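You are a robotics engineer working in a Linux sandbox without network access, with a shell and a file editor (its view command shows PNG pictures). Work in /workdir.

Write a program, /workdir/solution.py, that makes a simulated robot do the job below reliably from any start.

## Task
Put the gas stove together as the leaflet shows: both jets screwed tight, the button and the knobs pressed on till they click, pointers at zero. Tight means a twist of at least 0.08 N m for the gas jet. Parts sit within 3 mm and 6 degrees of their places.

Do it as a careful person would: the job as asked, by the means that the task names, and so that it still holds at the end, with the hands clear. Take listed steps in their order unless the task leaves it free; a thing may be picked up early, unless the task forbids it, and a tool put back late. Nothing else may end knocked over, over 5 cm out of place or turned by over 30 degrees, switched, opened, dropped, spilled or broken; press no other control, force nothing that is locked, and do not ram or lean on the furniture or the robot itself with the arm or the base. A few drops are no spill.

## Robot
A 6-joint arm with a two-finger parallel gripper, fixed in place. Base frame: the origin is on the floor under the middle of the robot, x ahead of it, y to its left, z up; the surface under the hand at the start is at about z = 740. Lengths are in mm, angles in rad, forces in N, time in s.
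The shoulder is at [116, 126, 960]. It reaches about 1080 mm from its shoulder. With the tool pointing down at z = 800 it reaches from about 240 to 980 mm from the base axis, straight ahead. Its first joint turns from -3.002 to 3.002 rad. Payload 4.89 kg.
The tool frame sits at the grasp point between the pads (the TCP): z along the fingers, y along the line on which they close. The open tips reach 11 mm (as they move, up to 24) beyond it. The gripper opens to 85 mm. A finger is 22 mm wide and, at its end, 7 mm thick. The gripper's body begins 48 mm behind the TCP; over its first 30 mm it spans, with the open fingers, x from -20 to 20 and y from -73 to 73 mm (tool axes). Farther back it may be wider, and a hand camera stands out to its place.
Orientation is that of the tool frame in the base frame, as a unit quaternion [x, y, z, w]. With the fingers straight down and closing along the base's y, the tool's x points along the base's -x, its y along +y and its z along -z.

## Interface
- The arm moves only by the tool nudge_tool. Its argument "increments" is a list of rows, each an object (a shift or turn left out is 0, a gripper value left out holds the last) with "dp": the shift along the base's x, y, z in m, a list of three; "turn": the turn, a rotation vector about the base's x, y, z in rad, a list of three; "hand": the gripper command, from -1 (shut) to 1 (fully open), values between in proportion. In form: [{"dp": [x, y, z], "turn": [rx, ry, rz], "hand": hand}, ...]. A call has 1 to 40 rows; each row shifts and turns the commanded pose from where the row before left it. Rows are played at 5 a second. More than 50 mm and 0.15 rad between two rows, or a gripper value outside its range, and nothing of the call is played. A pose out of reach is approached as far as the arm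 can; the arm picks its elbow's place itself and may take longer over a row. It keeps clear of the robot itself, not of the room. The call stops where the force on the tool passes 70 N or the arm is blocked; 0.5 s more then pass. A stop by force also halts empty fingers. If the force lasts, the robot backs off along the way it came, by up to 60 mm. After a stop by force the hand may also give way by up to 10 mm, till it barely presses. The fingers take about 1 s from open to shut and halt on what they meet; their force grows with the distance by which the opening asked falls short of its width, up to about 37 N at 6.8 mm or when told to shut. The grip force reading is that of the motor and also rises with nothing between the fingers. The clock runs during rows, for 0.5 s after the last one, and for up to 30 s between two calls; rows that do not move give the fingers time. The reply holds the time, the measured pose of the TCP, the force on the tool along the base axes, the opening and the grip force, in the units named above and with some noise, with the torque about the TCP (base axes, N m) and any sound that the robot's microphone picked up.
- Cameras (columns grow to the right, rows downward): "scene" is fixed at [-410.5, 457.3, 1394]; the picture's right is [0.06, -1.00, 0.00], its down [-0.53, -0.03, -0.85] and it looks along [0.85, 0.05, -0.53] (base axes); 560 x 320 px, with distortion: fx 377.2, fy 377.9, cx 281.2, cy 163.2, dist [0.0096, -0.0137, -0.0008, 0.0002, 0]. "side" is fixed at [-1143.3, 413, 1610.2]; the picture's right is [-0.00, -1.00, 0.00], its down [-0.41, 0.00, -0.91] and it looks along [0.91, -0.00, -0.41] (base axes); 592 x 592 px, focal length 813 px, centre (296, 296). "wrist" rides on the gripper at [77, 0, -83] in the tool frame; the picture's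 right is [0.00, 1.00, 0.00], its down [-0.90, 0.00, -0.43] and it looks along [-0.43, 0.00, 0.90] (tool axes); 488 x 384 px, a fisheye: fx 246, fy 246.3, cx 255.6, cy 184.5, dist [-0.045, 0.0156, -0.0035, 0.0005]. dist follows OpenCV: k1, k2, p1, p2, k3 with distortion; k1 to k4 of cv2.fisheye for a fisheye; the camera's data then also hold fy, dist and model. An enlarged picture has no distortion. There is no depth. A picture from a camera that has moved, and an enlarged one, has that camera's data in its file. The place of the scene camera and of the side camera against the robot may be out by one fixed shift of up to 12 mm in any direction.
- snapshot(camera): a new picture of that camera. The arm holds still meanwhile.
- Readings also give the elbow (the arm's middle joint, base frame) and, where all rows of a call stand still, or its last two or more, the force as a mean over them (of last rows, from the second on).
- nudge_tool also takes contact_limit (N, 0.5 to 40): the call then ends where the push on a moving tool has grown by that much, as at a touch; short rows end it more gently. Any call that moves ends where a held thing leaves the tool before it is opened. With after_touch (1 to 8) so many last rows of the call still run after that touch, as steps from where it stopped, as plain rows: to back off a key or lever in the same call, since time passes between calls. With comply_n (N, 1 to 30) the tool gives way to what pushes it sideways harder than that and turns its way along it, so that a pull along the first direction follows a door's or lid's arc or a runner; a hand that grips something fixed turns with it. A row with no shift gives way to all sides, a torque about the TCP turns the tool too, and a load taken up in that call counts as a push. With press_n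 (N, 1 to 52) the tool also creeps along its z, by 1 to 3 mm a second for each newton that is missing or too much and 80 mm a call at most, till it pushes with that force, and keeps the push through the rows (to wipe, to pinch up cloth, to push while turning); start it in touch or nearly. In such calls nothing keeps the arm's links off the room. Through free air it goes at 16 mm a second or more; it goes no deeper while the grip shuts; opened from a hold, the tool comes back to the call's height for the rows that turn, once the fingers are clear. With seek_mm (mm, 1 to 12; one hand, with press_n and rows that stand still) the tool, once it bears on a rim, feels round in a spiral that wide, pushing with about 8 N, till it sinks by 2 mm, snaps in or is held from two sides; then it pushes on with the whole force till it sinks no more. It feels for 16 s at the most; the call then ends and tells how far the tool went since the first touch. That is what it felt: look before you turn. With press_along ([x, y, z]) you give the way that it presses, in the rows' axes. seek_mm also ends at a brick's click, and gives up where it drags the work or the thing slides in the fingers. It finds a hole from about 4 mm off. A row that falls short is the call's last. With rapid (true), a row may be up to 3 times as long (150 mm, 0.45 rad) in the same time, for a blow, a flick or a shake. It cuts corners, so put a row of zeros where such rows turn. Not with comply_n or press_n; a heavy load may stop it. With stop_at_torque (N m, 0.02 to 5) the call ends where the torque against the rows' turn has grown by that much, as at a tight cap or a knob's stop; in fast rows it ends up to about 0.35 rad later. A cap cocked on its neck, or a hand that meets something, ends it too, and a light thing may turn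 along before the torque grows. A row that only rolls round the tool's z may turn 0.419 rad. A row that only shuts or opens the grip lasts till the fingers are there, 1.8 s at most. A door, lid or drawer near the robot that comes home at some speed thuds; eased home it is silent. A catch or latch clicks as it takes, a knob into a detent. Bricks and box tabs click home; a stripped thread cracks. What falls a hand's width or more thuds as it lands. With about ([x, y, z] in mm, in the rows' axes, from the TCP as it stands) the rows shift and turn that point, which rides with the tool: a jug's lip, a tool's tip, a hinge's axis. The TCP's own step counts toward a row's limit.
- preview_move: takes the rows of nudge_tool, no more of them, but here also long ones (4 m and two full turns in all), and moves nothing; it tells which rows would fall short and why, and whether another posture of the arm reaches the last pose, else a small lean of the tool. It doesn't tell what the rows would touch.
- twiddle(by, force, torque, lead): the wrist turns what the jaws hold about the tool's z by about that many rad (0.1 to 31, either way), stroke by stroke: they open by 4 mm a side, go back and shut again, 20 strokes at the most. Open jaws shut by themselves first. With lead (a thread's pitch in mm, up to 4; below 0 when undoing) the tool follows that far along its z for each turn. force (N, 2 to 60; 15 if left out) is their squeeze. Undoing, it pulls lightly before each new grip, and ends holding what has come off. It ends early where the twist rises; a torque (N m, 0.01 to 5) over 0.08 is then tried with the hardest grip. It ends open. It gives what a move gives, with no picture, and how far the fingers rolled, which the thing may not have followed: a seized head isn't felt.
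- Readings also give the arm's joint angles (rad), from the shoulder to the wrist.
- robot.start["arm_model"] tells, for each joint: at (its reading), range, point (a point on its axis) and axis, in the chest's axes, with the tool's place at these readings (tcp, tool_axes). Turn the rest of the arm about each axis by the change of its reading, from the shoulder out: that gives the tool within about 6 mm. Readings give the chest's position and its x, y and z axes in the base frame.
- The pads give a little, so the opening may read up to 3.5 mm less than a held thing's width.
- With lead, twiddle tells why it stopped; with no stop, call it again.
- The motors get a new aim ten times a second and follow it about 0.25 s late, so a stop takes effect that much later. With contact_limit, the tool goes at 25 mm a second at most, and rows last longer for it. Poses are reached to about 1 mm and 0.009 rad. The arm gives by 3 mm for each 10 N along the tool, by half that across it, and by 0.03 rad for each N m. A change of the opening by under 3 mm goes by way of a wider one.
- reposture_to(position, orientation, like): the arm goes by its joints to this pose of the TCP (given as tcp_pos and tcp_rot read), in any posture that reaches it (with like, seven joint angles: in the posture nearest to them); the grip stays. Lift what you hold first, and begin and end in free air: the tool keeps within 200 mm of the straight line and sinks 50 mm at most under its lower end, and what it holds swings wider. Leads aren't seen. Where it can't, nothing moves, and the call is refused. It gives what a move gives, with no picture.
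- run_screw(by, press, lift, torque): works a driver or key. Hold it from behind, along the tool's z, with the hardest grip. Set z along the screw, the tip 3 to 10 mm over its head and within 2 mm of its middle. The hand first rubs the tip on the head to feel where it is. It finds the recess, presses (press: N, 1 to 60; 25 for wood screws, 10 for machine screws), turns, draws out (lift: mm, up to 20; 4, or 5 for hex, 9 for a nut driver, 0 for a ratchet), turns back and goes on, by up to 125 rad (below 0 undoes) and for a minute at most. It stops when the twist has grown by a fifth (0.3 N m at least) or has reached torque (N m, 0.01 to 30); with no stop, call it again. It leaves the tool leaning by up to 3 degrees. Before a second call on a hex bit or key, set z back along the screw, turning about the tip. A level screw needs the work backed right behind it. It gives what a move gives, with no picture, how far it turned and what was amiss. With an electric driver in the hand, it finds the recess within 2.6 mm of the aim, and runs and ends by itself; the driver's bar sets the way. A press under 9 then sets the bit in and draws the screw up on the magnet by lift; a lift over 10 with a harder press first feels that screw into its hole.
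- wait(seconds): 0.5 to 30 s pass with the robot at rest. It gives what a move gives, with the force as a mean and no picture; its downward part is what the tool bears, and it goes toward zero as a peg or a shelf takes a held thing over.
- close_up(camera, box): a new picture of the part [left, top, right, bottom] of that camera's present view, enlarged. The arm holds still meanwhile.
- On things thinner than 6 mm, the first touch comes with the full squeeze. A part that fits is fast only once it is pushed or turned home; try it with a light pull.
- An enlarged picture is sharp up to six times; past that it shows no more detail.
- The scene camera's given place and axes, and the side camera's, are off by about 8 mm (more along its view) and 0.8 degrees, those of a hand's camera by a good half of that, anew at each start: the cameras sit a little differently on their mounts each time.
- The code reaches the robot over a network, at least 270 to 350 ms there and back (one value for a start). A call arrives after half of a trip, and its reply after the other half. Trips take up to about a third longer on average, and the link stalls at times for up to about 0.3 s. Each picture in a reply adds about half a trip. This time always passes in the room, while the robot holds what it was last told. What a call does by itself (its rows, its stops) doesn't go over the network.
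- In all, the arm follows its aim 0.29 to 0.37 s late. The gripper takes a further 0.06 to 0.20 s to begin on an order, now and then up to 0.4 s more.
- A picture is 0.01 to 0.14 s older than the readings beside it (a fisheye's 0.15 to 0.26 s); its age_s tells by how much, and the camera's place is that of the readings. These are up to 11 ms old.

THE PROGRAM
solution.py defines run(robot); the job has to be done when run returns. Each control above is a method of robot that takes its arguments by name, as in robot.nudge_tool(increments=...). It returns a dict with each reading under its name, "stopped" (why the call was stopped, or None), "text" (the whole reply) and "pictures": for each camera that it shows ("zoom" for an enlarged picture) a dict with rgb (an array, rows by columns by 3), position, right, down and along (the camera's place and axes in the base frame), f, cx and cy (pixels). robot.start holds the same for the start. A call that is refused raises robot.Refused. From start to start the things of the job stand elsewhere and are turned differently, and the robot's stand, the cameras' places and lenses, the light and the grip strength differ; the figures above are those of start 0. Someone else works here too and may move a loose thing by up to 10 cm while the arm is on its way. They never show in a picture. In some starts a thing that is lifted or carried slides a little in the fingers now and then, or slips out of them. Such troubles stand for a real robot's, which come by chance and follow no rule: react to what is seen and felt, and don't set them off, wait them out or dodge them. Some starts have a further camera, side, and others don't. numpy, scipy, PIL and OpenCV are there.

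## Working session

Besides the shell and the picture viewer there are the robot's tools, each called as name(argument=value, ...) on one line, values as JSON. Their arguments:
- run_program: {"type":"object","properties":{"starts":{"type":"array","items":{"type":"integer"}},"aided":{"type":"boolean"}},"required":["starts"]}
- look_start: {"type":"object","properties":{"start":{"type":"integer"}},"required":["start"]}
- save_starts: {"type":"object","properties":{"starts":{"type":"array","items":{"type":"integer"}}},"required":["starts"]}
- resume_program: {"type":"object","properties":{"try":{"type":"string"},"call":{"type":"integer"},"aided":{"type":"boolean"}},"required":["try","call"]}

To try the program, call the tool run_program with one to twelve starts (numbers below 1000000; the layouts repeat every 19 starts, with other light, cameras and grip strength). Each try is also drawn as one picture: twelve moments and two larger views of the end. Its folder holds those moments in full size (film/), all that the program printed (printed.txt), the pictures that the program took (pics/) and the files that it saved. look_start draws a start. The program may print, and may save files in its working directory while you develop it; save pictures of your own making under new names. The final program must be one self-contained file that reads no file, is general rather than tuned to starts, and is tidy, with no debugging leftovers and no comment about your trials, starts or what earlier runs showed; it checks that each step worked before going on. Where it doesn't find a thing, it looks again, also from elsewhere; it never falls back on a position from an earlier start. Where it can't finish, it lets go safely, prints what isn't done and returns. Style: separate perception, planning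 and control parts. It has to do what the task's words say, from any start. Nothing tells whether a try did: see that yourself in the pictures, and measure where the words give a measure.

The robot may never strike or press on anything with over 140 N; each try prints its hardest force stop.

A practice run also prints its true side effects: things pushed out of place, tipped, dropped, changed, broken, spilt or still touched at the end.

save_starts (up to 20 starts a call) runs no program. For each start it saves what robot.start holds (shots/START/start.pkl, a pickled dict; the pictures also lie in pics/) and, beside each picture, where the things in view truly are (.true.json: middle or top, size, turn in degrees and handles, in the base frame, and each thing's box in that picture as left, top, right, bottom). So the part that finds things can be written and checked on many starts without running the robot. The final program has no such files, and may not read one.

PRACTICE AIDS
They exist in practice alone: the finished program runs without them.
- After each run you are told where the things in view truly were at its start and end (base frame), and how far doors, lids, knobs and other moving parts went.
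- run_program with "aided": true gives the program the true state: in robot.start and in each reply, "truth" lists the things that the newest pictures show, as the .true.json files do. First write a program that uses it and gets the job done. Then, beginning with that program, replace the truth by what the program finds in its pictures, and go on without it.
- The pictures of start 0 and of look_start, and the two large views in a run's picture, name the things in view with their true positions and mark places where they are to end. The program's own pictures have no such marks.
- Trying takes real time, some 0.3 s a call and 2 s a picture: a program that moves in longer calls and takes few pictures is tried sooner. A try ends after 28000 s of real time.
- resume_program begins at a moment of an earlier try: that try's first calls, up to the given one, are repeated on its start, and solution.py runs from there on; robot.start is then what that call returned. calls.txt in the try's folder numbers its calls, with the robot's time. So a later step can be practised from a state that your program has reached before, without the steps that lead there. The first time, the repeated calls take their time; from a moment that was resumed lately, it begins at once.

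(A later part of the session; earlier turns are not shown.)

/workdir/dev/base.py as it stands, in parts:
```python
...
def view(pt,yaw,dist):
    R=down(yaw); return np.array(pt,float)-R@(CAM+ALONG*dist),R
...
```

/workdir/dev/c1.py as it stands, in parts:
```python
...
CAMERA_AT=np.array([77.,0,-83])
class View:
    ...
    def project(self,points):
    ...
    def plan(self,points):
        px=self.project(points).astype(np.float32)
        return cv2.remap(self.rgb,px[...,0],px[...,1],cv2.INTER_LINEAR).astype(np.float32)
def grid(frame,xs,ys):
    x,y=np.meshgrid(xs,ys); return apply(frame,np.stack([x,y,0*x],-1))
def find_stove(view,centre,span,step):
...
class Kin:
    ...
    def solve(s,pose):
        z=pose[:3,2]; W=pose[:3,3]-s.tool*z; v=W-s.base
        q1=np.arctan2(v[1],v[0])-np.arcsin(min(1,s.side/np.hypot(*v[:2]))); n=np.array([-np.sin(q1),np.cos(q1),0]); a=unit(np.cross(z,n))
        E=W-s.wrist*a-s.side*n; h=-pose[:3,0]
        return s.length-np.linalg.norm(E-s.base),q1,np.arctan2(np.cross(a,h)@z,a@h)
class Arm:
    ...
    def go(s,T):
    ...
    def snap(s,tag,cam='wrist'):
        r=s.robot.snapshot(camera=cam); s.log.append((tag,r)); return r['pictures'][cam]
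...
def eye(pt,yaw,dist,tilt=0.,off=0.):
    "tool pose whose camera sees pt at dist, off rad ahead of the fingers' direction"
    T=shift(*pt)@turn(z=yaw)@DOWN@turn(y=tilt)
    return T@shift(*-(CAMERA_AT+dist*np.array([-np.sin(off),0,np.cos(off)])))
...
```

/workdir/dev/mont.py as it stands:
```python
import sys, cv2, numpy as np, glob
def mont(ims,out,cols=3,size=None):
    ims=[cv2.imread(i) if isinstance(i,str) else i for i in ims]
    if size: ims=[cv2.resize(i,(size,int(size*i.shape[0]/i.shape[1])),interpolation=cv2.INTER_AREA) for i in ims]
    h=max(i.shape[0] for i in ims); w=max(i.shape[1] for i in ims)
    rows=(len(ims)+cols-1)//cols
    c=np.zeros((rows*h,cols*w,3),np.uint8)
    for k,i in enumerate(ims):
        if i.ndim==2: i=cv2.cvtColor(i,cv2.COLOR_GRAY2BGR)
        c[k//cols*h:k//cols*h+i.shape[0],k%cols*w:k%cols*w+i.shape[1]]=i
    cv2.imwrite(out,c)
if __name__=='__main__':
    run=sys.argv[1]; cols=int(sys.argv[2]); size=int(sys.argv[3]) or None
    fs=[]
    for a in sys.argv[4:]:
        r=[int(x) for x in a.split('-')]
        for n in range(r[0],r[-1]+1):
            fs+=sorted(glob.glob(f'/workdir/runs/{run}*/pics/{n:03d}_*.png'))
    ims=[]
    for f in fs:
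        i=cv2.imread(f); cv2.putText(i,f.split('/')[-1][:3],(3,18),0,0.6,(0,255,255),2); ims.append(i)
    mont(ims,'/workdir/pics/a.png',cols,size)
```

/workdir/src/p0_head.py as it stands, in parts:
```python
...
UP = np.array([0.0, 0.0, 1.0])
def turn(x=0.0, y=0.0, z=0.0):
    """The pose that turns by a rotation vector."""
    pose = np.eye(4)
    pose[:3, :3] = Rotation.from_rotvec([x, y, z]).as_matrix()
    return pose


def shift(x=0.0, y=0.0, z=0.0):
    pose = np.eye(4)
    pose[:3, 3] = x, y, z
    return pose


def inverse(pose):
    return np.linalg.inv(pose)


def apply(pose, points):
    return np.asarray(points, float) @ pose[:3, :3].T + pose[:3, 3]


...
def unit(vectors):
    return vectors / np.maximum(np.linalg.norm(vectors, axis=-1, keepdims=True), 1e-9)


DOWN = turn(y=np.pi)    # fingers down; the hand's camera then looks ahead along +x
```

View /workdir/pics/a.png

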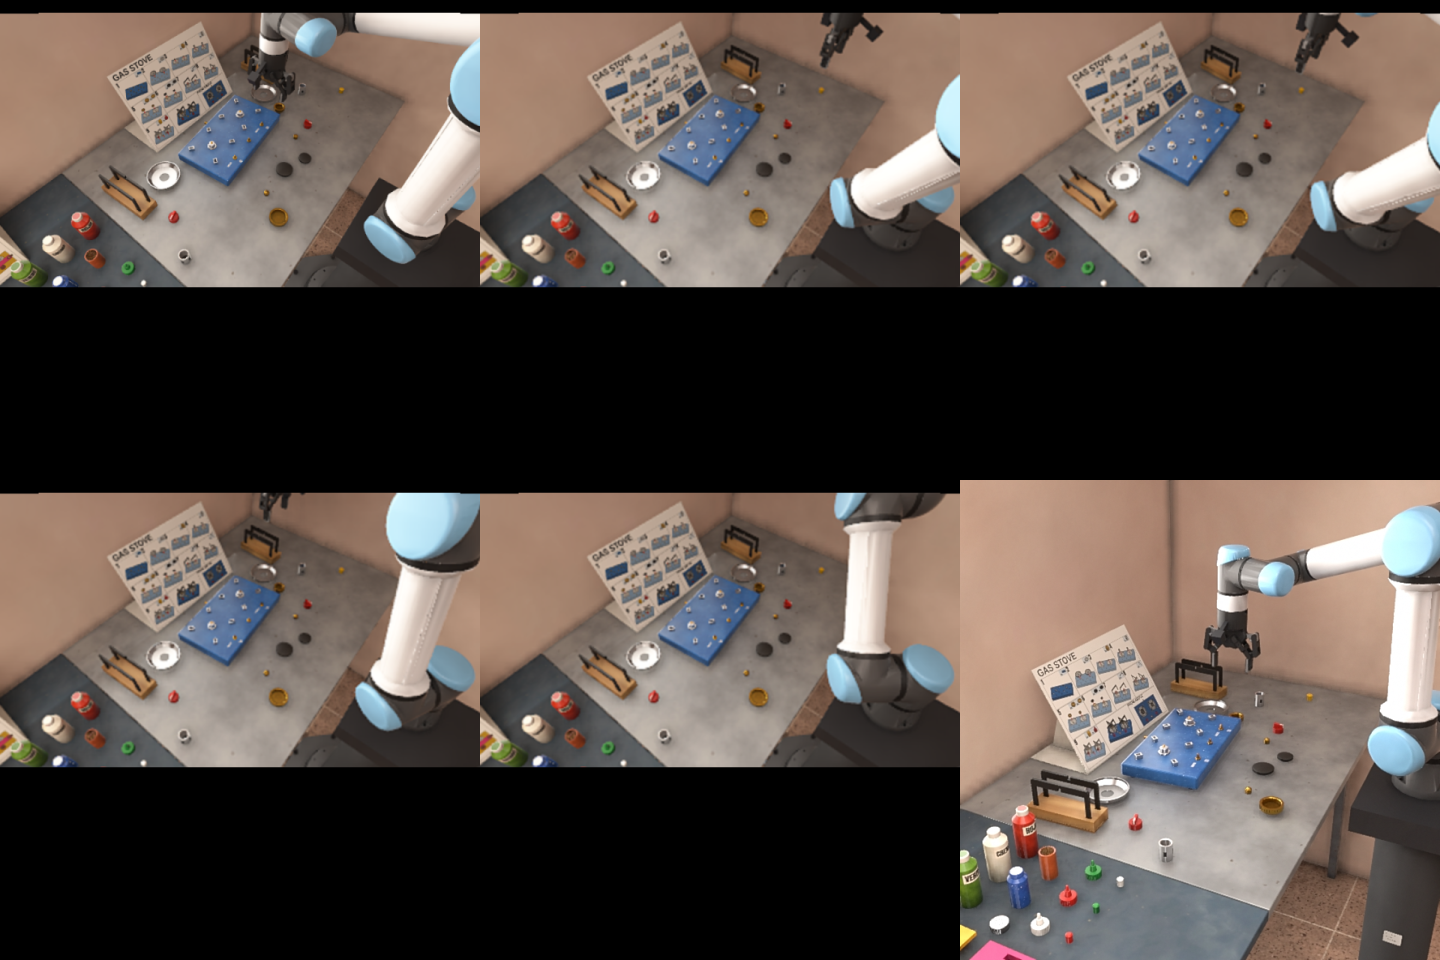

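```bash
cd /workdir; cat > dev/e8.py <<'EOF'
def run(robot):
    a=Arm(robot); k=a.kin
    s,S=find_stove(View(robot.start['pictures']['scene']),(0,0),1100,8)
    c=S[:3,3]; yaw=np.arctan2(c[1],c[0]); U=shift(c[0],c[1],0)@turn(z=yaw)
    T=a.aim.copy(); T[2,3]=1100; a.go(T)
    a.go(U@shift(-250,-240,1100)@DOWN)
    d=U[:3,:3]@[0,.040,0]
    for z,x in ((0,0),(-100,0),(-200,0),(-300,0),(0,50),(0,100)):
        r=robot.preview_move(increments=[dict(dp=list(U[:3,:3]@[x/1000,0,z/1000]))]+[dict(dp=list(d))]*12); print(z,x,r['text'][:400], r.get('would fall short'))
    r=robot.nudge_tool(increments=[dict(dp=list(d))]*6); print({k:v for k,v in r.items() if k!='text'})
    a.snap('','side'); a.snap('','scene')
EOF
cat src/p0_head.py dev/c1.py dev/e8.py > solution.py
```

```text
(no output)
```

run_program(starts=[7])

```text
start 7: the program ran to its end; ended at 10 s after 11 calls; force stops 0; side effects: none; picture: runs/011_start7/film.png
truly, at the start (base frame, mm): gas stove body middle [28.0, 633.0, 775.0], turned 6.0 degrees; drip dish middle [-240.0, 701.0, 749.0], turned 5.0 degrees; mixer tube middle [-393.0, 450.0, 760.0], turned -68.0 degrees; large flame crown middle [-130.0, 312.0, 752.0], turned 95.0 degrees; large burner cap middle [35.0, 398.0, 747.0], turned 83.0 degrees; lower pan bar middle [-343.0, 730.0, 793.0], turned 94.0 degrees; upper pan bar middle [-383.0, 728.0, 793.0], turned 94.0 degrees; drip dish middle [305.0, 678.0, 749.0], turned -2.0 degrees; mixer tube middle [417.0, 561.0, 760.0], turned -49.0 degrees; small flame crown middle [268.0, 576.0, 752.0], turned 179.0 degrees; small burner cap middle [120.0, 367.0, 747.0], turned 80.0 degrees; lower pan bar middle [398.0, 778.0, 793.0], turned 87.0 degrees; upper pan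 bar middle [438.0, 776.0, 793.0], turned 87.0 degrees; gas jet middle [-77.0, 392.0, 748.0], turned 157.0 degrees; stove knob middle [-325.0, 568.0, 753.0], turned -71.0 degrees; gas jet middle [187.0, 446.0, 748.0], turned -4.0 degrees
truly, at the end (base frame, mm): gas stove body middle [28.0, 633.0, 775.0], turned 6.0 degrees; drip dish middle [-240.0, 701.0, 749.0], turned 5.0 degrees; mixer tube middle [-393.0, 450.0, 760.0], turned -68.0 degrees; large flame crown middle [-130.0, 312.0, 752.0], turned 95.0 degrees; large burner cap middle [35.0, 398.0, 747.0], turned 83.0 degrees; lower pan bar middle [-343.0, 730.0, 793.0], turned 94.0 degrees; upper pan bar middle [-383.0, 728.0, 793.0], turned 94.0 degrees; drip dish middle [305.0, 678.0, 749.0], turned -2.0 degrees; mixer tube middle [417.0, 561.0, 760.0], turned -49.0 degrees; small flame crown middle [268.0, 576.0, 752.0], turned 179.0 degrees; small burner cap middle [120.0, 367.0, 747.0], turned 80.0 degrees; lower pan bar middle [398.0, 778.0, 793.0], turned 87.0 degrees; upper pan bar middle [438.0, 776.0, 793.0], turned 87.0 degrees; gas jet middle [-77.0, 392.0, 748.0], turned 157.0 degrees; stove knob middle [-325.0, 568.0, 753.0], turned -71.0 degrees; gas jet middle [187.0, 446.0, 748.0], turned -4.0 degrees
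0 0 would fall short: row 2, 3, 4, 5, 6, 7, 8, 9, 10, 11, 12, 13 (row 2: the arm would meet the robot's body; short by 9.0 mm and 0.0 rad; another posture of the arm reaches the last pose) row 2, 3, 4, 5, 6, 7, 8, 9, 10, 11, 12, 13 (row 2: the arm would meet the robot's body; short by 9.0 mm and 0.0 rad; another posture of the arm reaches the last pose)
-100 0 would fall short: row 3, 4, 5, 6, 7, 8, 9, 10, 11, 12, 13 (row 3: the arm would meet the robot's body; short by 5.0 mm and 0.0 rad; another posture of the arm reaches the last pose) row 3, 4, 5, 6, 7, 8, 9, 10, 11, 12, 13 (row 3: the arm would meet the robot's body; short by 5.0 mm and 0.0 rad; another posture of the arm reaches the last pose)
-200 0 every row is in reach None
-300 0 every row is in reach None
0 50 every row is in reach None
0 100 every row is in reach None
{'stopped': None, 'time': 9.1, 'tcp_pos': [218.4, 356.9, 1098.7], 'tcp_rot': [-0.7, 0.714, 0.001, 0.0], 'wrist_force': [-0.9, -0.4, 0.1], 'wrist_torque': [0.0, -0.01, 0.0], 'width': 85.3, 'finger_force': 0.1, 'joint angles': [0.803, -0.297, 0.0, 1.934, 1.637, 1.569, -0.749], 'elbow': [-31.3, -84.0, 1365.9], 'out of reach, approached as far as the arm can': "row 1 (row 1: the arm would meet the robot's body; short by 11.0 mm and 0.0 rad)", "joints allow a turn about the tool's z of": [3.665, -2.269], 'chest position': [-0.1, 0.0, 960.0], 'chest axes': [[1.0, 0.0, 0.0], [0.0, 1.0, 0.0], [0.0, 0.0, 1.0]], 'pictures': {}}
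```

```bash
cd /workdir; cat > dev/v1.py <<'EOF'
import sys,pickle; sys.path[:0]=['dev','.']
exec(open('src/p0_head.py').read()); exec(open('dev/c1.py').read())
from mont import mont
from geo import grid as gr
ims=[]
for s in (0,9):
    L=pickle.load(open(f'runs/010_start{s}/log.pkl','rb')); st=L[0][1]
    H=[r['pictures']['zoom'] for t,r in L if t=='hand']
    v=View(st['pictures']['side']); y0=np.arctan2(v.pose[1,2],v.pose[0,2])
    c=np.array({0:[516,468],9:[564,-76]}[s])*.85
    for k,p in enumerate(H):
        F=shift(*c,900)@turn(z=y0)
        u,w=np.meshgrid(np.arange(-150,150,.5),np.arange(300,-50,-.5))
        im=View(p).plan(apply(F,np.stack([0*u,-u,w],-1)))
        im=(255*(im/255)**0.6).astype(np.uint8)[...,::-1].copy()
        ims.append(gr(im,.5,25,1,125))
mont(ims,'pics/a.png',2)
EOF
python3 dev/v1.py
```

```text
(no output)
```

View /workdir/pics/a.png

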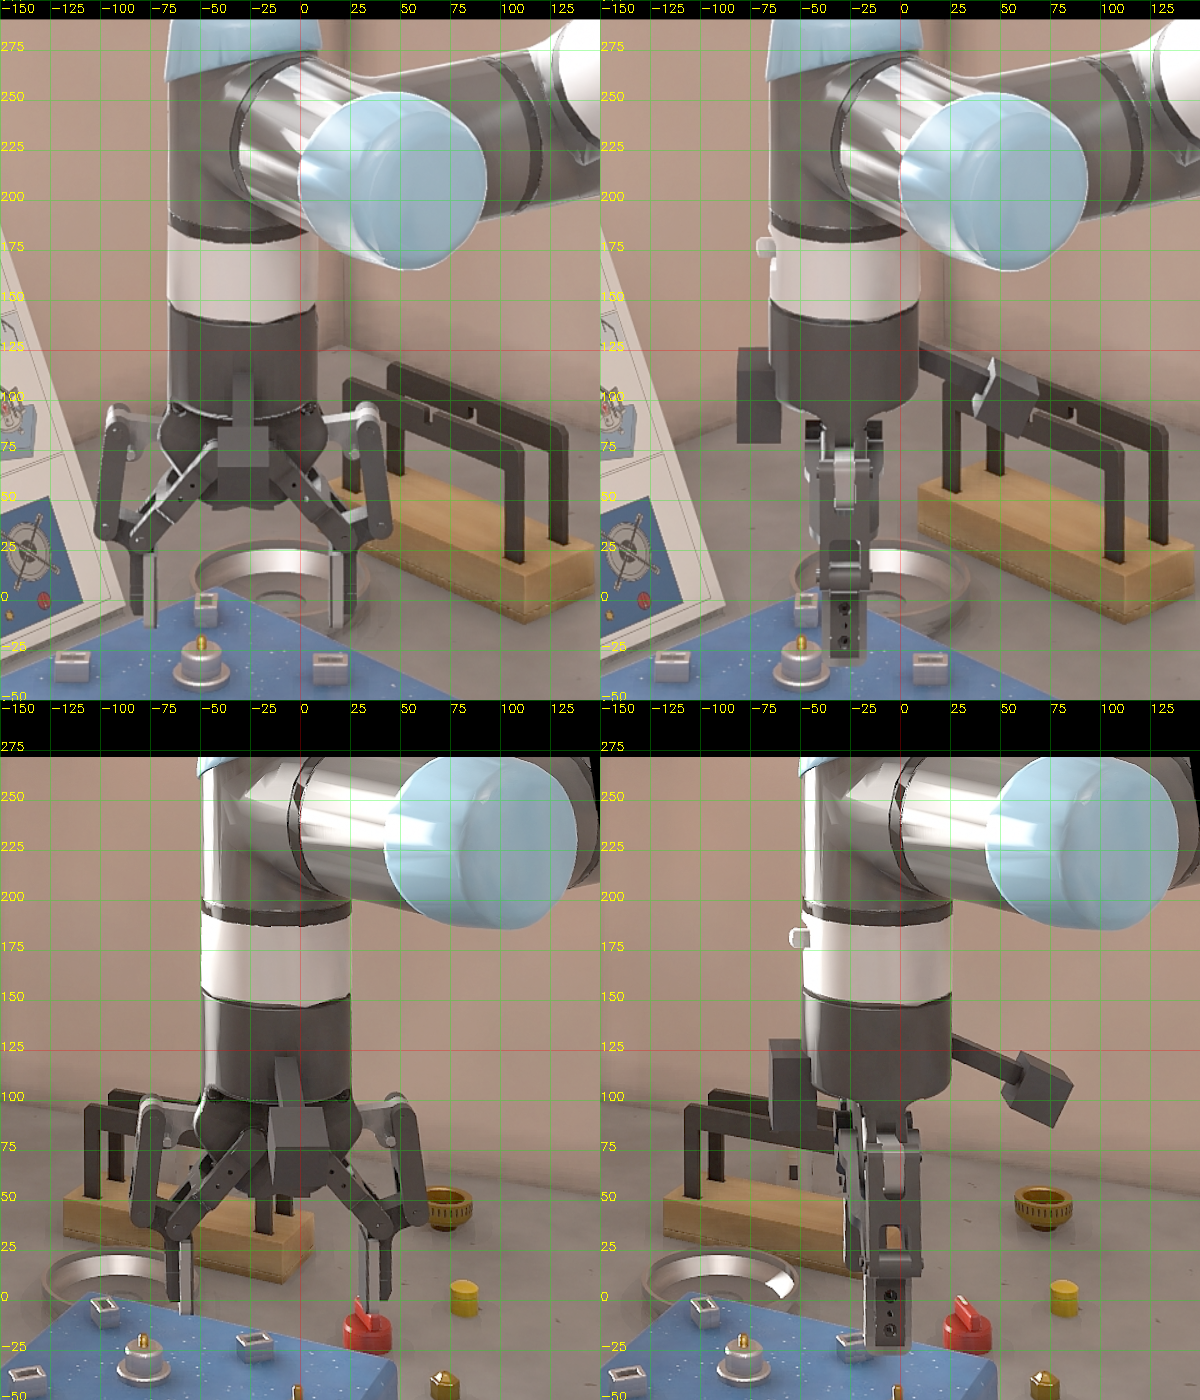

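```bash
cd /workdir; cat > dev/t_cal.py <<'EOF'
import sys,pickle,json,time; sys.path[:0]=['dev','.']
exec(open('src/p0_head.py').read()); exec(open('dev/c1.py').read())
np.set_printoptions(suppress=True,linewidth=200)
def blur(i,s): return cv2.GaussianBlur(i,(0,0),s)
def specks(view,stove):
    pts=grid(stove,np.arange(-190,190,.5),np.arange(-135,135,.5)); rgb=view.plan(pts)
    soft=blur(rgb,2); blue=((soft[...,2]-soft[...,0])>0.18*soft[...,2]+3).astype(np.uint8)
    blue=cv2.erode(cv2.morphologyEx(blue,cv2.MORPH_CLOSE,np.ones((7,7))),np.ones((13,13)))>0
    g=rgb[...,0]+rgb[...,1]; d=blur(g,1.1)-blur(g,2.8)
    noise=np.median(np.abs(d[blue]))*1.5
    y,x=np.nonzero(((d==cv2.dilate(d,np.ones((7,7))))&(d>max(5*noise,4))&blue)[1:-1,1:-1]); y+=1; x+=1
    dx=(d[y,x+1]-d[y,x-1])/2/(2*d[y,x]-d[y,x+1]-d[y,x-1]); dy=(d[y+1,x]-d[y-1,x])/2/(2*d[y,x]-d[y+1,x]-d[y-1,x])
    P=pts[y,x]+np.c_[dx,dy,0*dx]*.5@stove[:3,:3].T
    return apply(inverse(view.pose),P)
def match(a,b,rng,tol):
    d=(a[:,None]-b[None]).reshape(-1,2); d=d[np.hypot(*d.T)<rng]
    if len(d)<5: return [],[]
    n=cKDTree(d).query_ball_point(d,tol,return_length=True); s=d[np.argmax(n)]
    dist,j=cKDTree(b).query(a-s); i=np.nonzero(dist<tol)[0]
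    return i,j[i]
def calib(V,S,x=None):
    rays=[specks(v,S) for v in V]
    def land(x):
        out=[]
        for v,r in zip(V,rays):
            T=v.pose@shift(*x[:3])@turn(*x[3:6]); d=r@T[:3,:3].T
            out.append(T[:2,3]+d[:,:2]*(x[6]-T[2,3])/d[:,2:])
        return out
    x=np.r_[np.zeros(6),S[2,3]]
    for rng,tol in ((22,1.2),(5,.8),(2,.6)):
        P=land(x); M=[(a,b,*match(P[a],P[b],rng,tol)) for a,b in combinations(range(len(V)),2)]; M=[m for m in M if len(m[2])>15]
        def res(x):
            P=land(x); return np.concatenate([(P[a][i]-P[b][j]).ravel() for a,b,i,j in M])
        r=least_squares(res,x,loss='soft_l1',f_scale=.3,x_scale='jac'); x=r.x
    return x,np.sqrt(np.mean(r.fun**2)),[len(q) for q in rays],len(M)
if __name__=='__main__':
  out={}
  for s in (0,1,2,3,4,5,6,8,9,10,11):
    L=pickle.load(open(f'runs/010_start{s}/log.pkl','rb')); st=L[0][1]; w=st['pictures']['wrist']
    b=w['position']-apply(shift(*st['tcp_pos'])@DOWN,CAMERA_AT)
    t=json.load(open(f'shots/{s}/pics/000_scene.true.json'))['things'][0]
    S=shift(*t['centre'][:2],786)@turn(z=np.radians(t['yaw']))
    V=[View(r['pictures']['zoom'],bias=b) for t,r in L if t=='cal']
    t0=time.time(); x,rms,n,m=calib(V,S); print(s,b.round(1),x[:3].round(2),(x[3:6]*1000).round(1),x[6].round(2),round(rms,2),n,m,round(time.time()-t0,1))
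    out[s]=(b,x)
  pickle.dump(out,open('dev/cal010.pkl','wb'))
EOF
python3 dev/t_cal.py
```

```text
0 [ 0.6  0.8 -1.9] [-0.87  4.06  5.5 ] [ 5.4 -1.3 -3.2] 786.22 0.17 [284, 170, 155, 194, 152, 154, 148, 175, 142, 157] 45 1.8
1 [ 0.4  0.5 -1.4] [-0.24 -1.25  7.78] [ 2.2 -3.7  4.6] 786.01 0.25 [283, 166, 182, 188, 159, 156, 125, 166, 141, 165] 45 1.8
2 [ 0.3  0.6 -1.2] [ 4.    4.32 -2.48] [ 1.8 -0.4 -1. ] 786.13 0.21 [257, 144, 153, 177, 167, 174, 141, 167, 149, 174] 45 1.8
3 [-0.4  0.  -0.9] [-3.24 -0.48 -1.52] [ 0.2  0.6 -1.4] 785.52 0.17 [284, 149, 221, 171, 172, 149, 183, 152, 186] 36 1.5
4 [ 0.7 -0.6 -1.6] [-3.18  0.82  1.3 ] [ 4.  -1.5 -1.6] 786.09 0.14 [237, 113, 178, 131, 148, 129, 157, 133, 138] 36 1.4
5 [-0.1  0.3 -1.1] [-1.31  3.1   4.73] [ 4.4 -2.2 -4.7] 785.65 0.23 [273, 154, 146, 173, 144, 146, 140, 173, 150, 164] 45 1.7
6 [-0.9 -0.1 -1.7] [-2.16 -1.49 -4.22] [7.  3.4 0.9] 786.09 0.3 [282, 174, 148, 190, 151, 151, 128, 193, 130, 165] 45 1.8
8 [ 0.4 -0.5 -1.3] [-3.95  0.44  6.72] [-3.9  0.9  6.4] 785.83 0.2 [264, 170, 162, 173, 136, 160, 139, 172, 156, 165] 45 1.8
9 [ 0.5 -0.6 -1.5] [-4.12  5.7  23.41] [ 0.5 -6.   0.3] 785.87 0.14 [286, 203, 150, 177, 172, 186, 165, 218, 163, 177] 45 1.7
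10 [ 0.4  0.6 -1.4] [ 0.28  0.69 -6.57] [-2.   1.2  2.6] 786.26 0.19 [311, 185, 193, 228, 172, 166, 147, 195, 151, 177] 45 1.8
11 [ 1.2 -0.3 -1.8] [0.67 0.98 2.67] [-3.6  4.4  5.5] 785.62 0.2 [285, 187, 173, 199, 151, 158, 146, 183, 146, 177] 45 1.7
```

```bash
cd /workdir; cat > dev/v2.py <<'EOF'
import sys,pickle,json; sys.path[:0]=['dev','.']
exec(open('src/p0_head.py').read()); exec(open('dev/c1.py').read())
from mont import mont
C=pickle.load(open('dev/cal010.pkl','rb')); ims=[]
for s in (1,4,8,9,10,3):
    L=pickle.load(open(f'runs/010_start{s}/log.pkl','rb')); b,x=C[s]
    t=json.load(open(f'shots/{s}/pics/000_scene.true.json'))['things'][0]; c=t['centre']
    U=shift(c[0],c[1],750)@turn(z=np.arctan2(c[1],c[0])-np.pi/2)
    P=grid(U,np.arange(-720,720,1.6),np.arange(330,-520,-1.6)); acc=0; W=1e-9
    for t,r in L:
        if t in('left','right'):
            v=View(r['pictures']['zoom'],x[:6],b); q=apply(inverse(v.pose),P); px=v.project(P)
            w=((px>2)&(px<485)).all(-1)*(q[...,1]/q[...,2]<0.13)*(unit(v.place-P)[...,2]**12)
            acc=acc+v.plan(P)*w[...,None]; W=W+w
    print(v.focal)
    ims.append((acc/W[...,None]).astype(np.uint8)[...,::-1].copy())
mont(ims,'pics/a.png',2)
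EOF
python3 dev/v2.py
```

```text
[203. 203.]
[203. 203.]
[203. 203.]
[203. 203.]
[203. 203.]
[203. 203.]
```

View /workdir/pics/a.png

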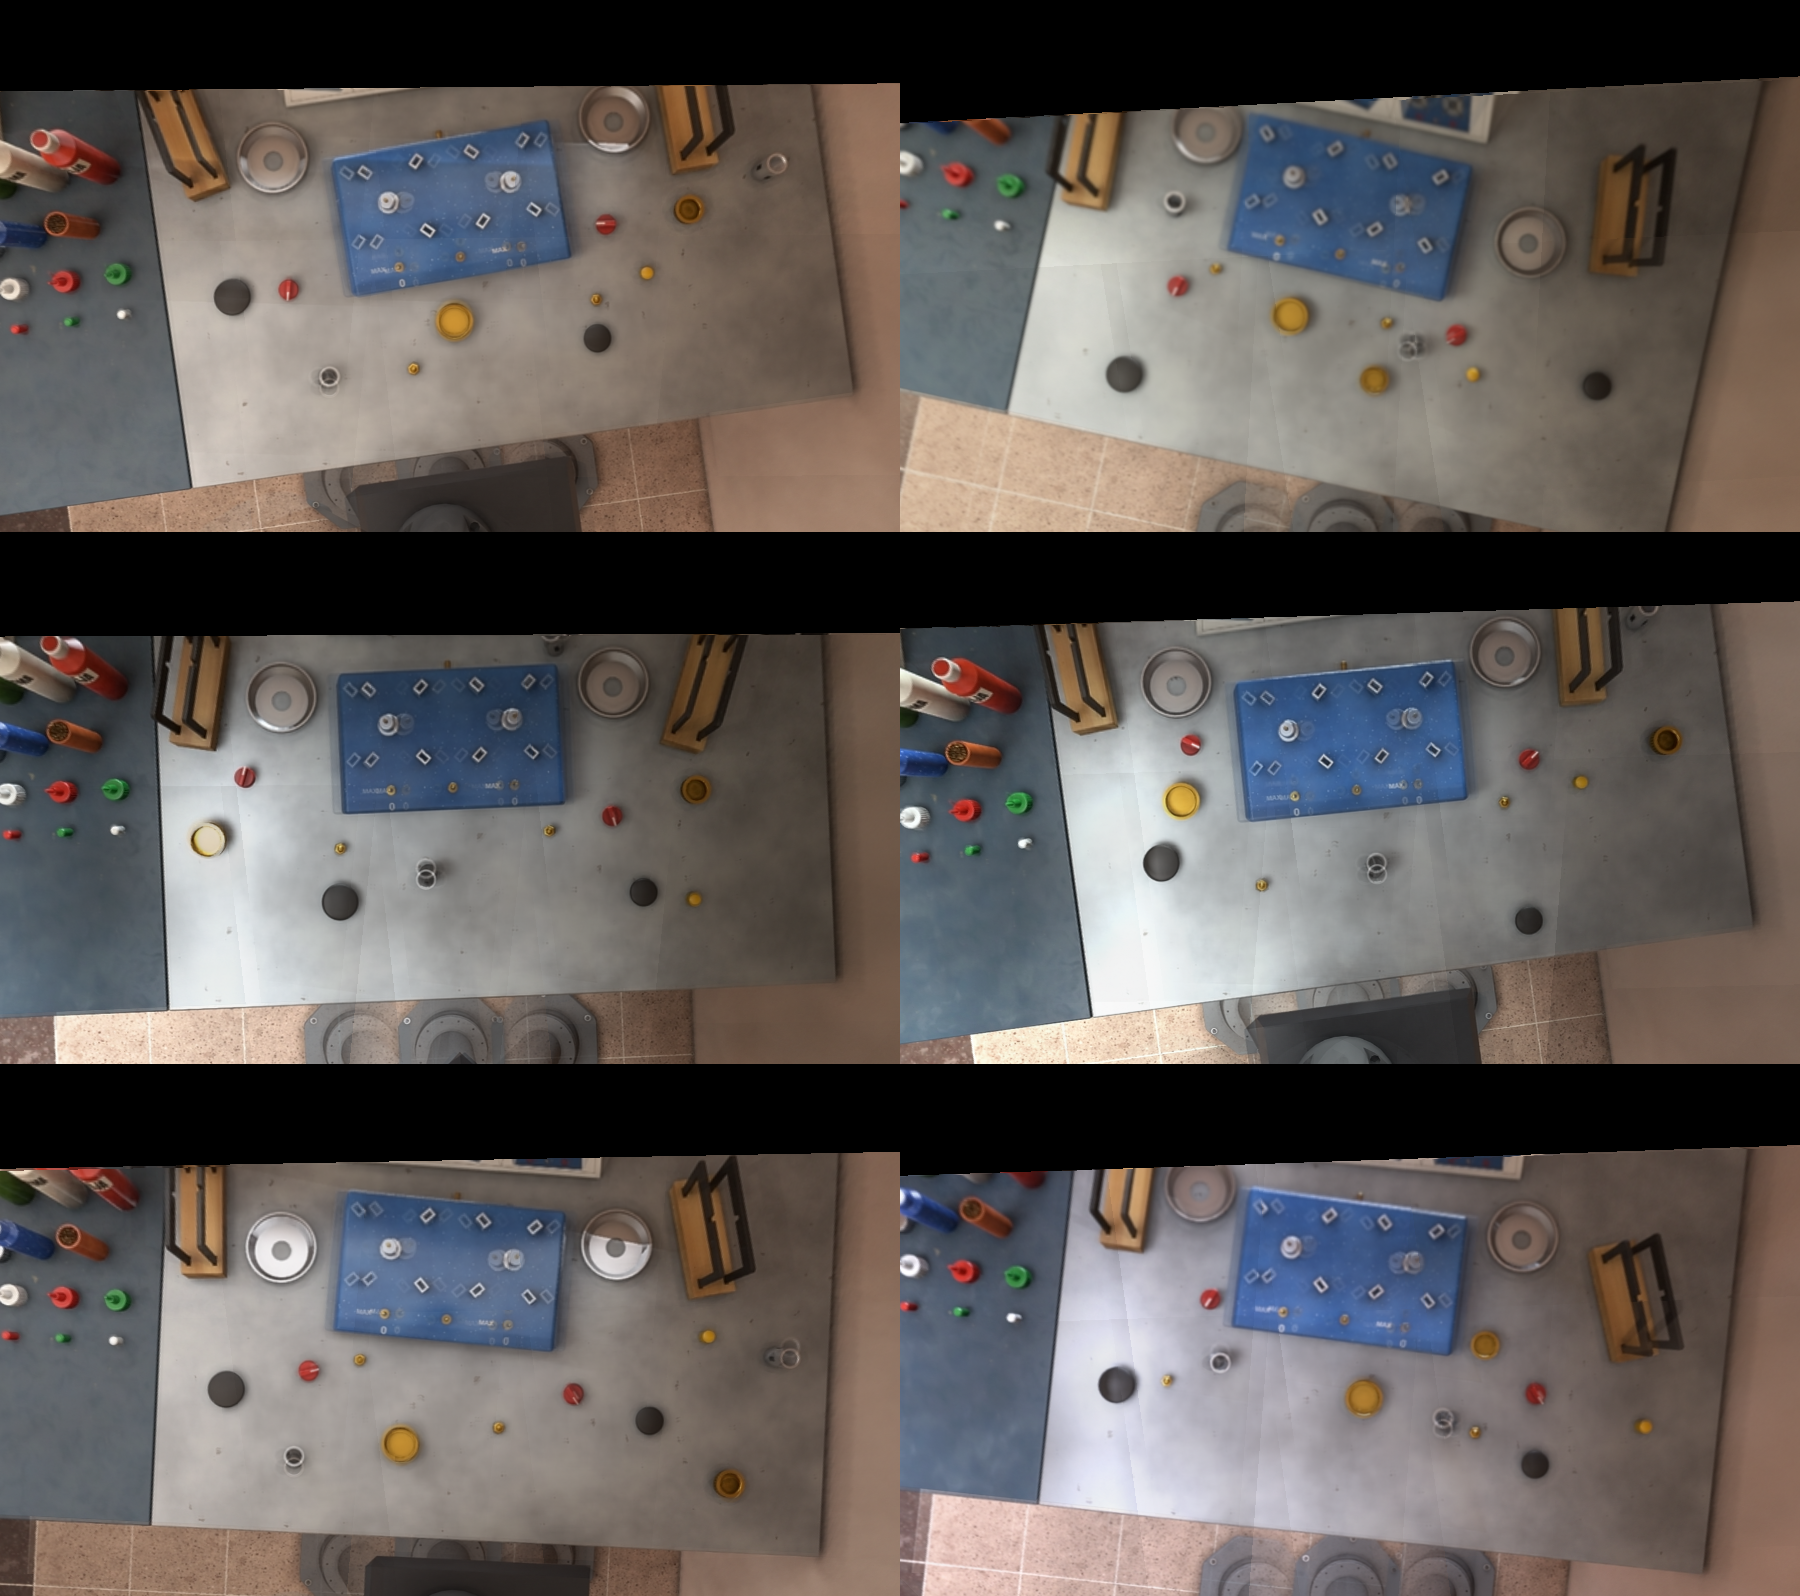

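```bash
cd /workdir; cat > src/p1_shapes.py <<'EOF'


# ======================================================================================
# The kit: shapes of the parts and their places on the stove
# ======================================================================================
# A shape is a table of points on a thing's edges. A row holds the point, the edge's direction,
# the normals of the two faces that meet there, and 1 if it shows only as an outline.

def outward(angles):
    return np.stack([np.cos(angles), np.sin(angles), 0 * angles], -1)


def ring(radius, z, side=0):
    """A level circle, seen from above (side 0), on an outer wall (1) or on an inner wall (-1)."""
    out = outward(np.linspace(0, 2 * np.pi, int(24 + 1.5 * radius), endpoint=False))
    normal = side * out if side else 0 * out + UP
    return np.c_[radius * out + z * UP, np.cross(UP, out), normal, normal, np.zeros(len(out))]


def line(a, b, normal, other=None, outline=False):
    a, b = np.array(a, float), np.array(b, float)
    length = np.linalg.norm(b - a)
    count = int(max(2, min(length / 2, 8 + length / 8)))
    rest = np.r_[(b - a) / length, normal, normal if other is None else other, outline]
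    return np.array([np.r_[a + (k + 0.5) / count * (b - a), rest] for k in range(count)])


def prism(corners, low, high, smooth=False):
    """An upright prism over corners that run anticlockwise; smooth ones show only their outline."""
    corners = np.c_[corners, np.zeros(len(corners))]
    following = np.roll(corners, -1, 0)
    faces = unit(np.cross(following - corners, UP))
    edges = []
    for a, b, face, before in zip(corners, following, faces, np.roll(faces, 1, 0)):
        if high > low:
            edges.append(line(a + low * UP, a + high * UP, face, before, outline=True))
        if not smooth:
            edges.append(line(a + high * UP, b + high * UP, UP))
        if not smooth and high > low:
            edges.append(line(a + low * UP, b + low * UP, face))
    return np.vstack(edges)


def polygon(radius, count):
    return radius * outward(2 * np.pi * np.arange(count) / count)[:, :2]


def oblong(length, width):
    return np.array([[1, 1], [-1, 1], [-1, -1], [1, -1]]) * [length / 2, width / 2]


def cylinder(radius, low, high):
    return np.vstack([ring(radius, high), ring(radius, low, 1),
                      prism(polygon(radius, 48), low, high, smooth=True)])


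def moved(shape, pose):
    turned = [shape[:, k:k + 3] @ pose[:3, :3].T for k in (3, 6, 9)]
    return np.c_[apply(pose, shape[:, :3]), np.hstack(turned), shape[:, 12]]
EOF
cat > src/p3_view.py <<'EOF'


# ======================================================================================
# Perception
# ======================================================================================

def blur(image, sigma):
    return cv2.GaussianBlur(image, (0, 0), sigma)


def sample(image, pixels):
    pixels = pixels.astype(np.float32)
    return cv2.remap(image, pixels[..., 0], pixels[..., 1], cv2.INTER_LINEAR)


def edge_field(rgb, sigma=0.8):
    """For each pixel the edge's doubled angle as a vector, of length 1 for any clear edge."""
    soft = blur(np.sqrt(rgb + 8), sigma)
    dx, dy = (cv2.Sobel(soft, cv2.CV_32F, a, 1 - a) / 8 for a in (1, 0))
    xx, yy, xy = (dx * dx).sum(-1), (dy * dy).sum(-1), (dx * dy).sum(-1)
    return np.stack([xx - yy, 2 * xy], -1) / (xx + yy + 0.03)[..., None]


def doubled(normals):
    x, y = normals[..., 0], normals[..., 1]
    return np.stack([x * x - y * y, 2 * x * y], -1)


class View:
    """A picture and its camera. error and bias correct the place that the camera is given."""

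    def __init__(self, picture, error=np.eye(4), bias=np.zeros(3)):
        self.picture = picture
        self.pose = shift(*(picture["position"] - bias))
        axes = np.array([picture[name] for name in ("right", "down", "along")]).T
        self.pose[:3, :3] = Rotation.from_matrix(axes).as_matrix()
        self.pose = self.pose @ error
        self.place = self.pose[:3, 3]
        self.focal = np.array([picture["f"], picture.get("fy", picture["f"])])
        self.centre = np.array([picture["cx"], picture["cy"]])
        self.size = np.array(picture["rgb"].shape[1::-1])

    @property
    def rgb(self):
        return self.picture["rgb"].astype(np.float32)

    def slopes(self, points):
        local = (np.asarray(points, float) - self.place) @ self.pose[:3, :3]
        return local[..., :2] / np.maximum(local[..., 2:], 1e-3)

    def bend(self, radius):
        """How far from the centre the lens puts a ray of that slope."""
        model, k = self.picture.get("model"), self.picture.get("dist")
        if model == "fisheye":
            angle = np.arctan(radius)
            return angle * np.polyval([*k[::-1], 1], angle ** 2)
        if model == "radial":
            return radius * np.polyval([k[4], k[1], k[0], 1], np.minimum(radius, 1.5) ** 2)
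        return radius

    def project(self, points):
        slopes = self.slopes(points)
        radius = np.linalg.norm(slopes, axis=-1, keepdims=True) + 1e-9
        return slopes * self.bend(radius) / radius * self.focal + self.centre

    def rays(self, pixels):
        flat = (pixels - self.centre) / self.focal
        radii = np.tan(np.linspace(0, 1.5, 600))
        radius = np.interp(np.linalg.norm(flat, axis=-1, keepdims=True), self.bend(radii), radii)
        return unit(np.c_[unit(flat) * radius, np.ones(len(flat))]) @ self.pose[:3, :3].T

    def inside(self, pixels, margin=3):
        return ((pixels > margin) & (pixels < self.size - 1 - margin)).all(-1)

    def scale(self, point):
        """Pixels for each mm at that point."""
        return self.focal[0] / ((point - self.place) @ self.pose[:3, 2])


class EdgeFit:
    """Lays a shape on the edges that one or more views show."""

    def __init__(self, shape, views):
        self.shape, self.views = shape, views
        self.images = [blur(np.sqrt(view.rgb + 8), 0.7) for view in views]
        self.fields = [edge_field(view.rgb, 1.0) for view in views]

    def visible(self, pose, view):
        """The shape's points that face the camera, their pixels and the edges' normals there."""
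        shape = moved(self.shape, pose)
        towards = unit(view.place - shape[:, :3])
        first, second = ((towards * shape[:, k:k + 3]).sum(1) for k in (6, 9))
        seen = np.where(shape[:, 12] > 0, first * second < 0, np.maximum(first, second) > 0.12)
        pixels = view.project(shape[:, :3])
        seen &= view.inside(pixels, 6)
        along = unit(view.project(shape[seen, :3] + 0.1 * shape[seen, 3:6]) - pixels[seen])
        return self.shape[seen, :3], pixels[seen], along[:, ::-1] * [1, -1]

    def quality(self, pose):
        """The share of the shape's edges that the views bear out."""
        marks = [0.0]
        for view, field in zip(self.views, self.fields):
            _, pixels, normals = self.visible(pose, view)
            if len(pixels):
                marks.extend((sample(field, pixels[None])[0] * doubled(normals)).sum(1))
        return np.mean(marks)

    def search(self, poses, shifts, softness):
        """The best of the poses, each tried with all shifts (in base axes)."""
        fields = [blur(field, softness * view.scale(poses[0][:3, 3]))
                  for view, field in zip(self.views, self.fields)]
        best = -np.inf, poses[0]
        for pose in poses:
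            marks, count = np.zeros(len(shifts)), 1
            for view, field in zip(self.views, fields):
                points, pixels, normals = self.visible(pose, view)
                if len(points):
                    points = apply(pose, points)
                    slope = np.stack([view.project(points + axis) - pixels for axis in np.eye(3)])
                    found = sample(field, pixels + np.tensordot(shifts, slope, 1))
                    marks += (found * doubled(normals)).sum((1, 2))
                    count += len(points)
            if marks.max() / count > best[0]:
                best = marks.max() / count, shift(*shifts[marks.argmax()]) @ pose
        return best[1]

    def nearest_edges(self, image, pixels, normals, reach):
        """How far along its normal each pixel has an edge, and how clear that is."""
        steps = np.arange(-reach - 1, reach + 1.1, 0.5)
        profile = sample(image, pixels[:, None] + steps[:, None] * normals[:, None])
        strength = np.linalg.norm(profile[:, 2:] - profile[:, :-2], axis=-1)
        left, middle, right = strength[:, :-2], strength[:, 1:-1], strength[:, 2:]
        steps = steps[2:-2]
        worth = np.sqrt(middle) * np.exp(-(steps / reach) ** 2) * (middle >= np.maximum(left, right))
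        at = np.arange(len(pixels)), worth.argmax(1)
        between = (right[at] - left[at]) / (4 * middle[at] - 2 * left[at] - 2 * right[at] + 1e-6)
        clear = (worth[at] > 0) * middle[at] ** 2 / (middle[at] ** 2 + 0.06)
        return steps[at[1]] + 0.5 * np.clip(between, -1, 1), clear

    def refine(self, pose, axes, free, reach=1.2):
        """Moves the pose onto the edges. free numbers the shifts (0-2) and turns (3-5) allowed in axes."""
        def step(pose, change):
            whole = np.zeros(6)
            whole[list(free)] = change
            frame = axes.copy()
            frame[:3, 3] = apply(pose, self.shape[:, :3].mean(0))
            return frame @ shift(*whole[:3]) @ turn(*whole[3:] / 20) @ inverse(frame) @ pose

        for width in reach * np.array([1, 1, 0.7, 0.7, 0.5, 0.5, 0.4]):
            rows, gaps, weights = [], [], []
            for view, image in zip(self.views, self.images):
                points, pixels, normals = self.visible(pose, view)
                if len(points) < 5:
                    continue
                scale = view.scale(pose[:3, 3])
                span = max(2.0, width * scale)
                gap, clear = self.nearest_edges(image, pixels, normals, span)
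                rows.append(np.stack([((view.project(apply(step(pose, change), points)) - pixels)
                                       * normals).sum(1) * 100 for change in np.eye(len(free)) / 100], 1))
                gaps.append(gap)
                weights.append(clear / (1 + (3 * gap / span) ** 2))
            if not rows:
                break
            rows, gaps, weights = np.vstack(rows), np.hstack(gaps), np.hstack(weights)
            normal = rows.T @ (rows * weights[:, None]) + np.eye(len(free))
            pose = step(pose, np.linalg.solve(normal, rows.T @ (gaps * weights)))
        return pose


def lattice(span, step, *axes):
    """Shifts within span along each of the axes."""
    steps = np.arange(-span, span + step / 2, step)
    return np.array(list(product(steps, repeat=len(axes)))) @ np.array(axes, float)
EOF
cat > dev/lib.py <<'EOF'
import sys,pickle,json,time,glob,os; sys.path[:0]=['/workdir/dev','/workdir']
for f in sorted(glob.glob('/workdir/src/p*.py')): exec(compile(open(f).read(),f,'exec'))
from mont import mont
np.set_printoptions(suppress=True,linewidth=200)
def draw(view,shape,pose,zoom=1,col=(0,255,0),im=None):
    f=EdgeFit.__new__(EdgeFit); f.shape=shape
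    if im is None: im=cv2.resize((255*(view.rgb/255)**.7).astype(np.uint8)[...,::-1],None,fx=zoom,fy=zoom,interpolation=cv2.INTER_CUBIC)
    _,px,n=f.visible(pose,view)
    for p in (px+.5)*zoom-.5: cv2.circle(im,tuple(int(round(v*16)) for v in p),16,col,-1,cv2.LINE_AA,4)
    return im
EOF
cat > dev/m5.py <<'EOF'
from lib import *
log=pickle.load(open('runs/004_start0/log.pkl','rb'))
x=np.array([-0.454,3.69,5.62,0.0045,-0.0045,0.0038]); E=shift(*x[:3])@turn(*x[3:]); b=np.array([.3,.7,-1.93])
V=[View(l[1],E,b) for l in log]
def jet(p): return np.vstack([prism(polygon(p[0],6),0,p[1]),ring(p[2],p[3])])
def knob(p): return np.vstack([cylinder(p[0],0,p[1]),prism(oblong(p[2],p[3]),p[4],p[4])])
M=dict(jet=((20,21),(288,455,13),jet,[9.2,12,.8,16]),
 tube=((22,23),(286,556,0),lambda p:np.vstack([cylinder(p[0],0,p[1]),ring(p[2],p[1])]),[15,40,12]),
 knob=((24,25),(307,634,37),knob,[16,14,32,8,26]),
 crown=((26,27),(146,642,0),lambda p:np.vstack([cylinder(p[0],p[1],p[2]),ring(p[3],p[2]),ring(p[3],p[4],-1)]),[29,12,24,23.5,12]),
 cap=((28,29),(362,356,0),lambda p:cylinder(p[0],p[1],p[2]),[29,6,13]),
 dish=((30,31),(389,709,0),lambda p:np.vstack([ring(p[0],p[1]),ring(p[2],p[1]),ring(p[3],p[4]),ring(p[5],p[4]),ring(p[0],p[6],1)]),[55,19,52,43,3,16.5,11]),
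 button=((32,33),(721.4,126.1,0),lambda p:cylinder(p[0],0,p[1]),[9.5,19]))
ims=[]
for k,(ij,c,fn,p) in M.items():
    vs=[V[i] for i in ij]; T=shift(c[0],c[1],740)@turn(z=np.radians(c[2])); p=np.array(p,float)
    F=EdgeFit(fn(p),vs); T=F.search([T@turn(z=a) for a in np.radians(np.arange(-30,31,5) if k=='jet' else np.arange(-6,7,3))],lattice(6,.5,*np.eye(3)[:2]),.6)
    for it in range(4):
        F.shape=fn(p); T=F.refine(T,np.eye(4),(0,1,5) if k in('jet','knob') else (0,1))
        for i in range(len(p)):
            ds=np.arange(-1.5,1.51,.1)/(1+it*.5); q=[]
            for d in ds:
                pp=p.copy(); pp[i]+=d; F.shape=fn(pp); s=0
                for v,im in zip(vs,F.images):
                    _,px,n=F.visible(T,v); g=np.linalg.norm(sample(im,(px+n*.7)[None])-sample(im,(px-n*.7)[None]),axis=-1); s+=np.sqrt(g).mean()
                q.append(s)
            p[i]+=ds[np.argmax(q)]
    F.shape=fn(p); print(k,p.round(1),T[:2,3].round(1),round(F.quality(T),2))
    ims+=[draw(v,F.shape,T) for v in vs]
mont(ims,'pics/a.png',4)
EOF
python3 dev/m5.py
```

```text
jet [ 8.9 11.8  0.  14.5] [288.6 454.8] 0.52
tube [15.  39.9 11.8] [286.1 556.1] 0.64
knob [15.8 12.4 29.6  7.  25.6] [306.8 634.5] 0.67
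crown [29.  12.1 24.1 23.9 11.4] [146.7 642.4] 0.73
cap [28.9  6.6 12.2] [362.  356.3] 0.8
dish [54.9 19.  51.8 43.   3.  16.2 11.8] [388.5 709.3] 0.74
button [ 9.5 17. ] [721.4 125.2] 0.82
```

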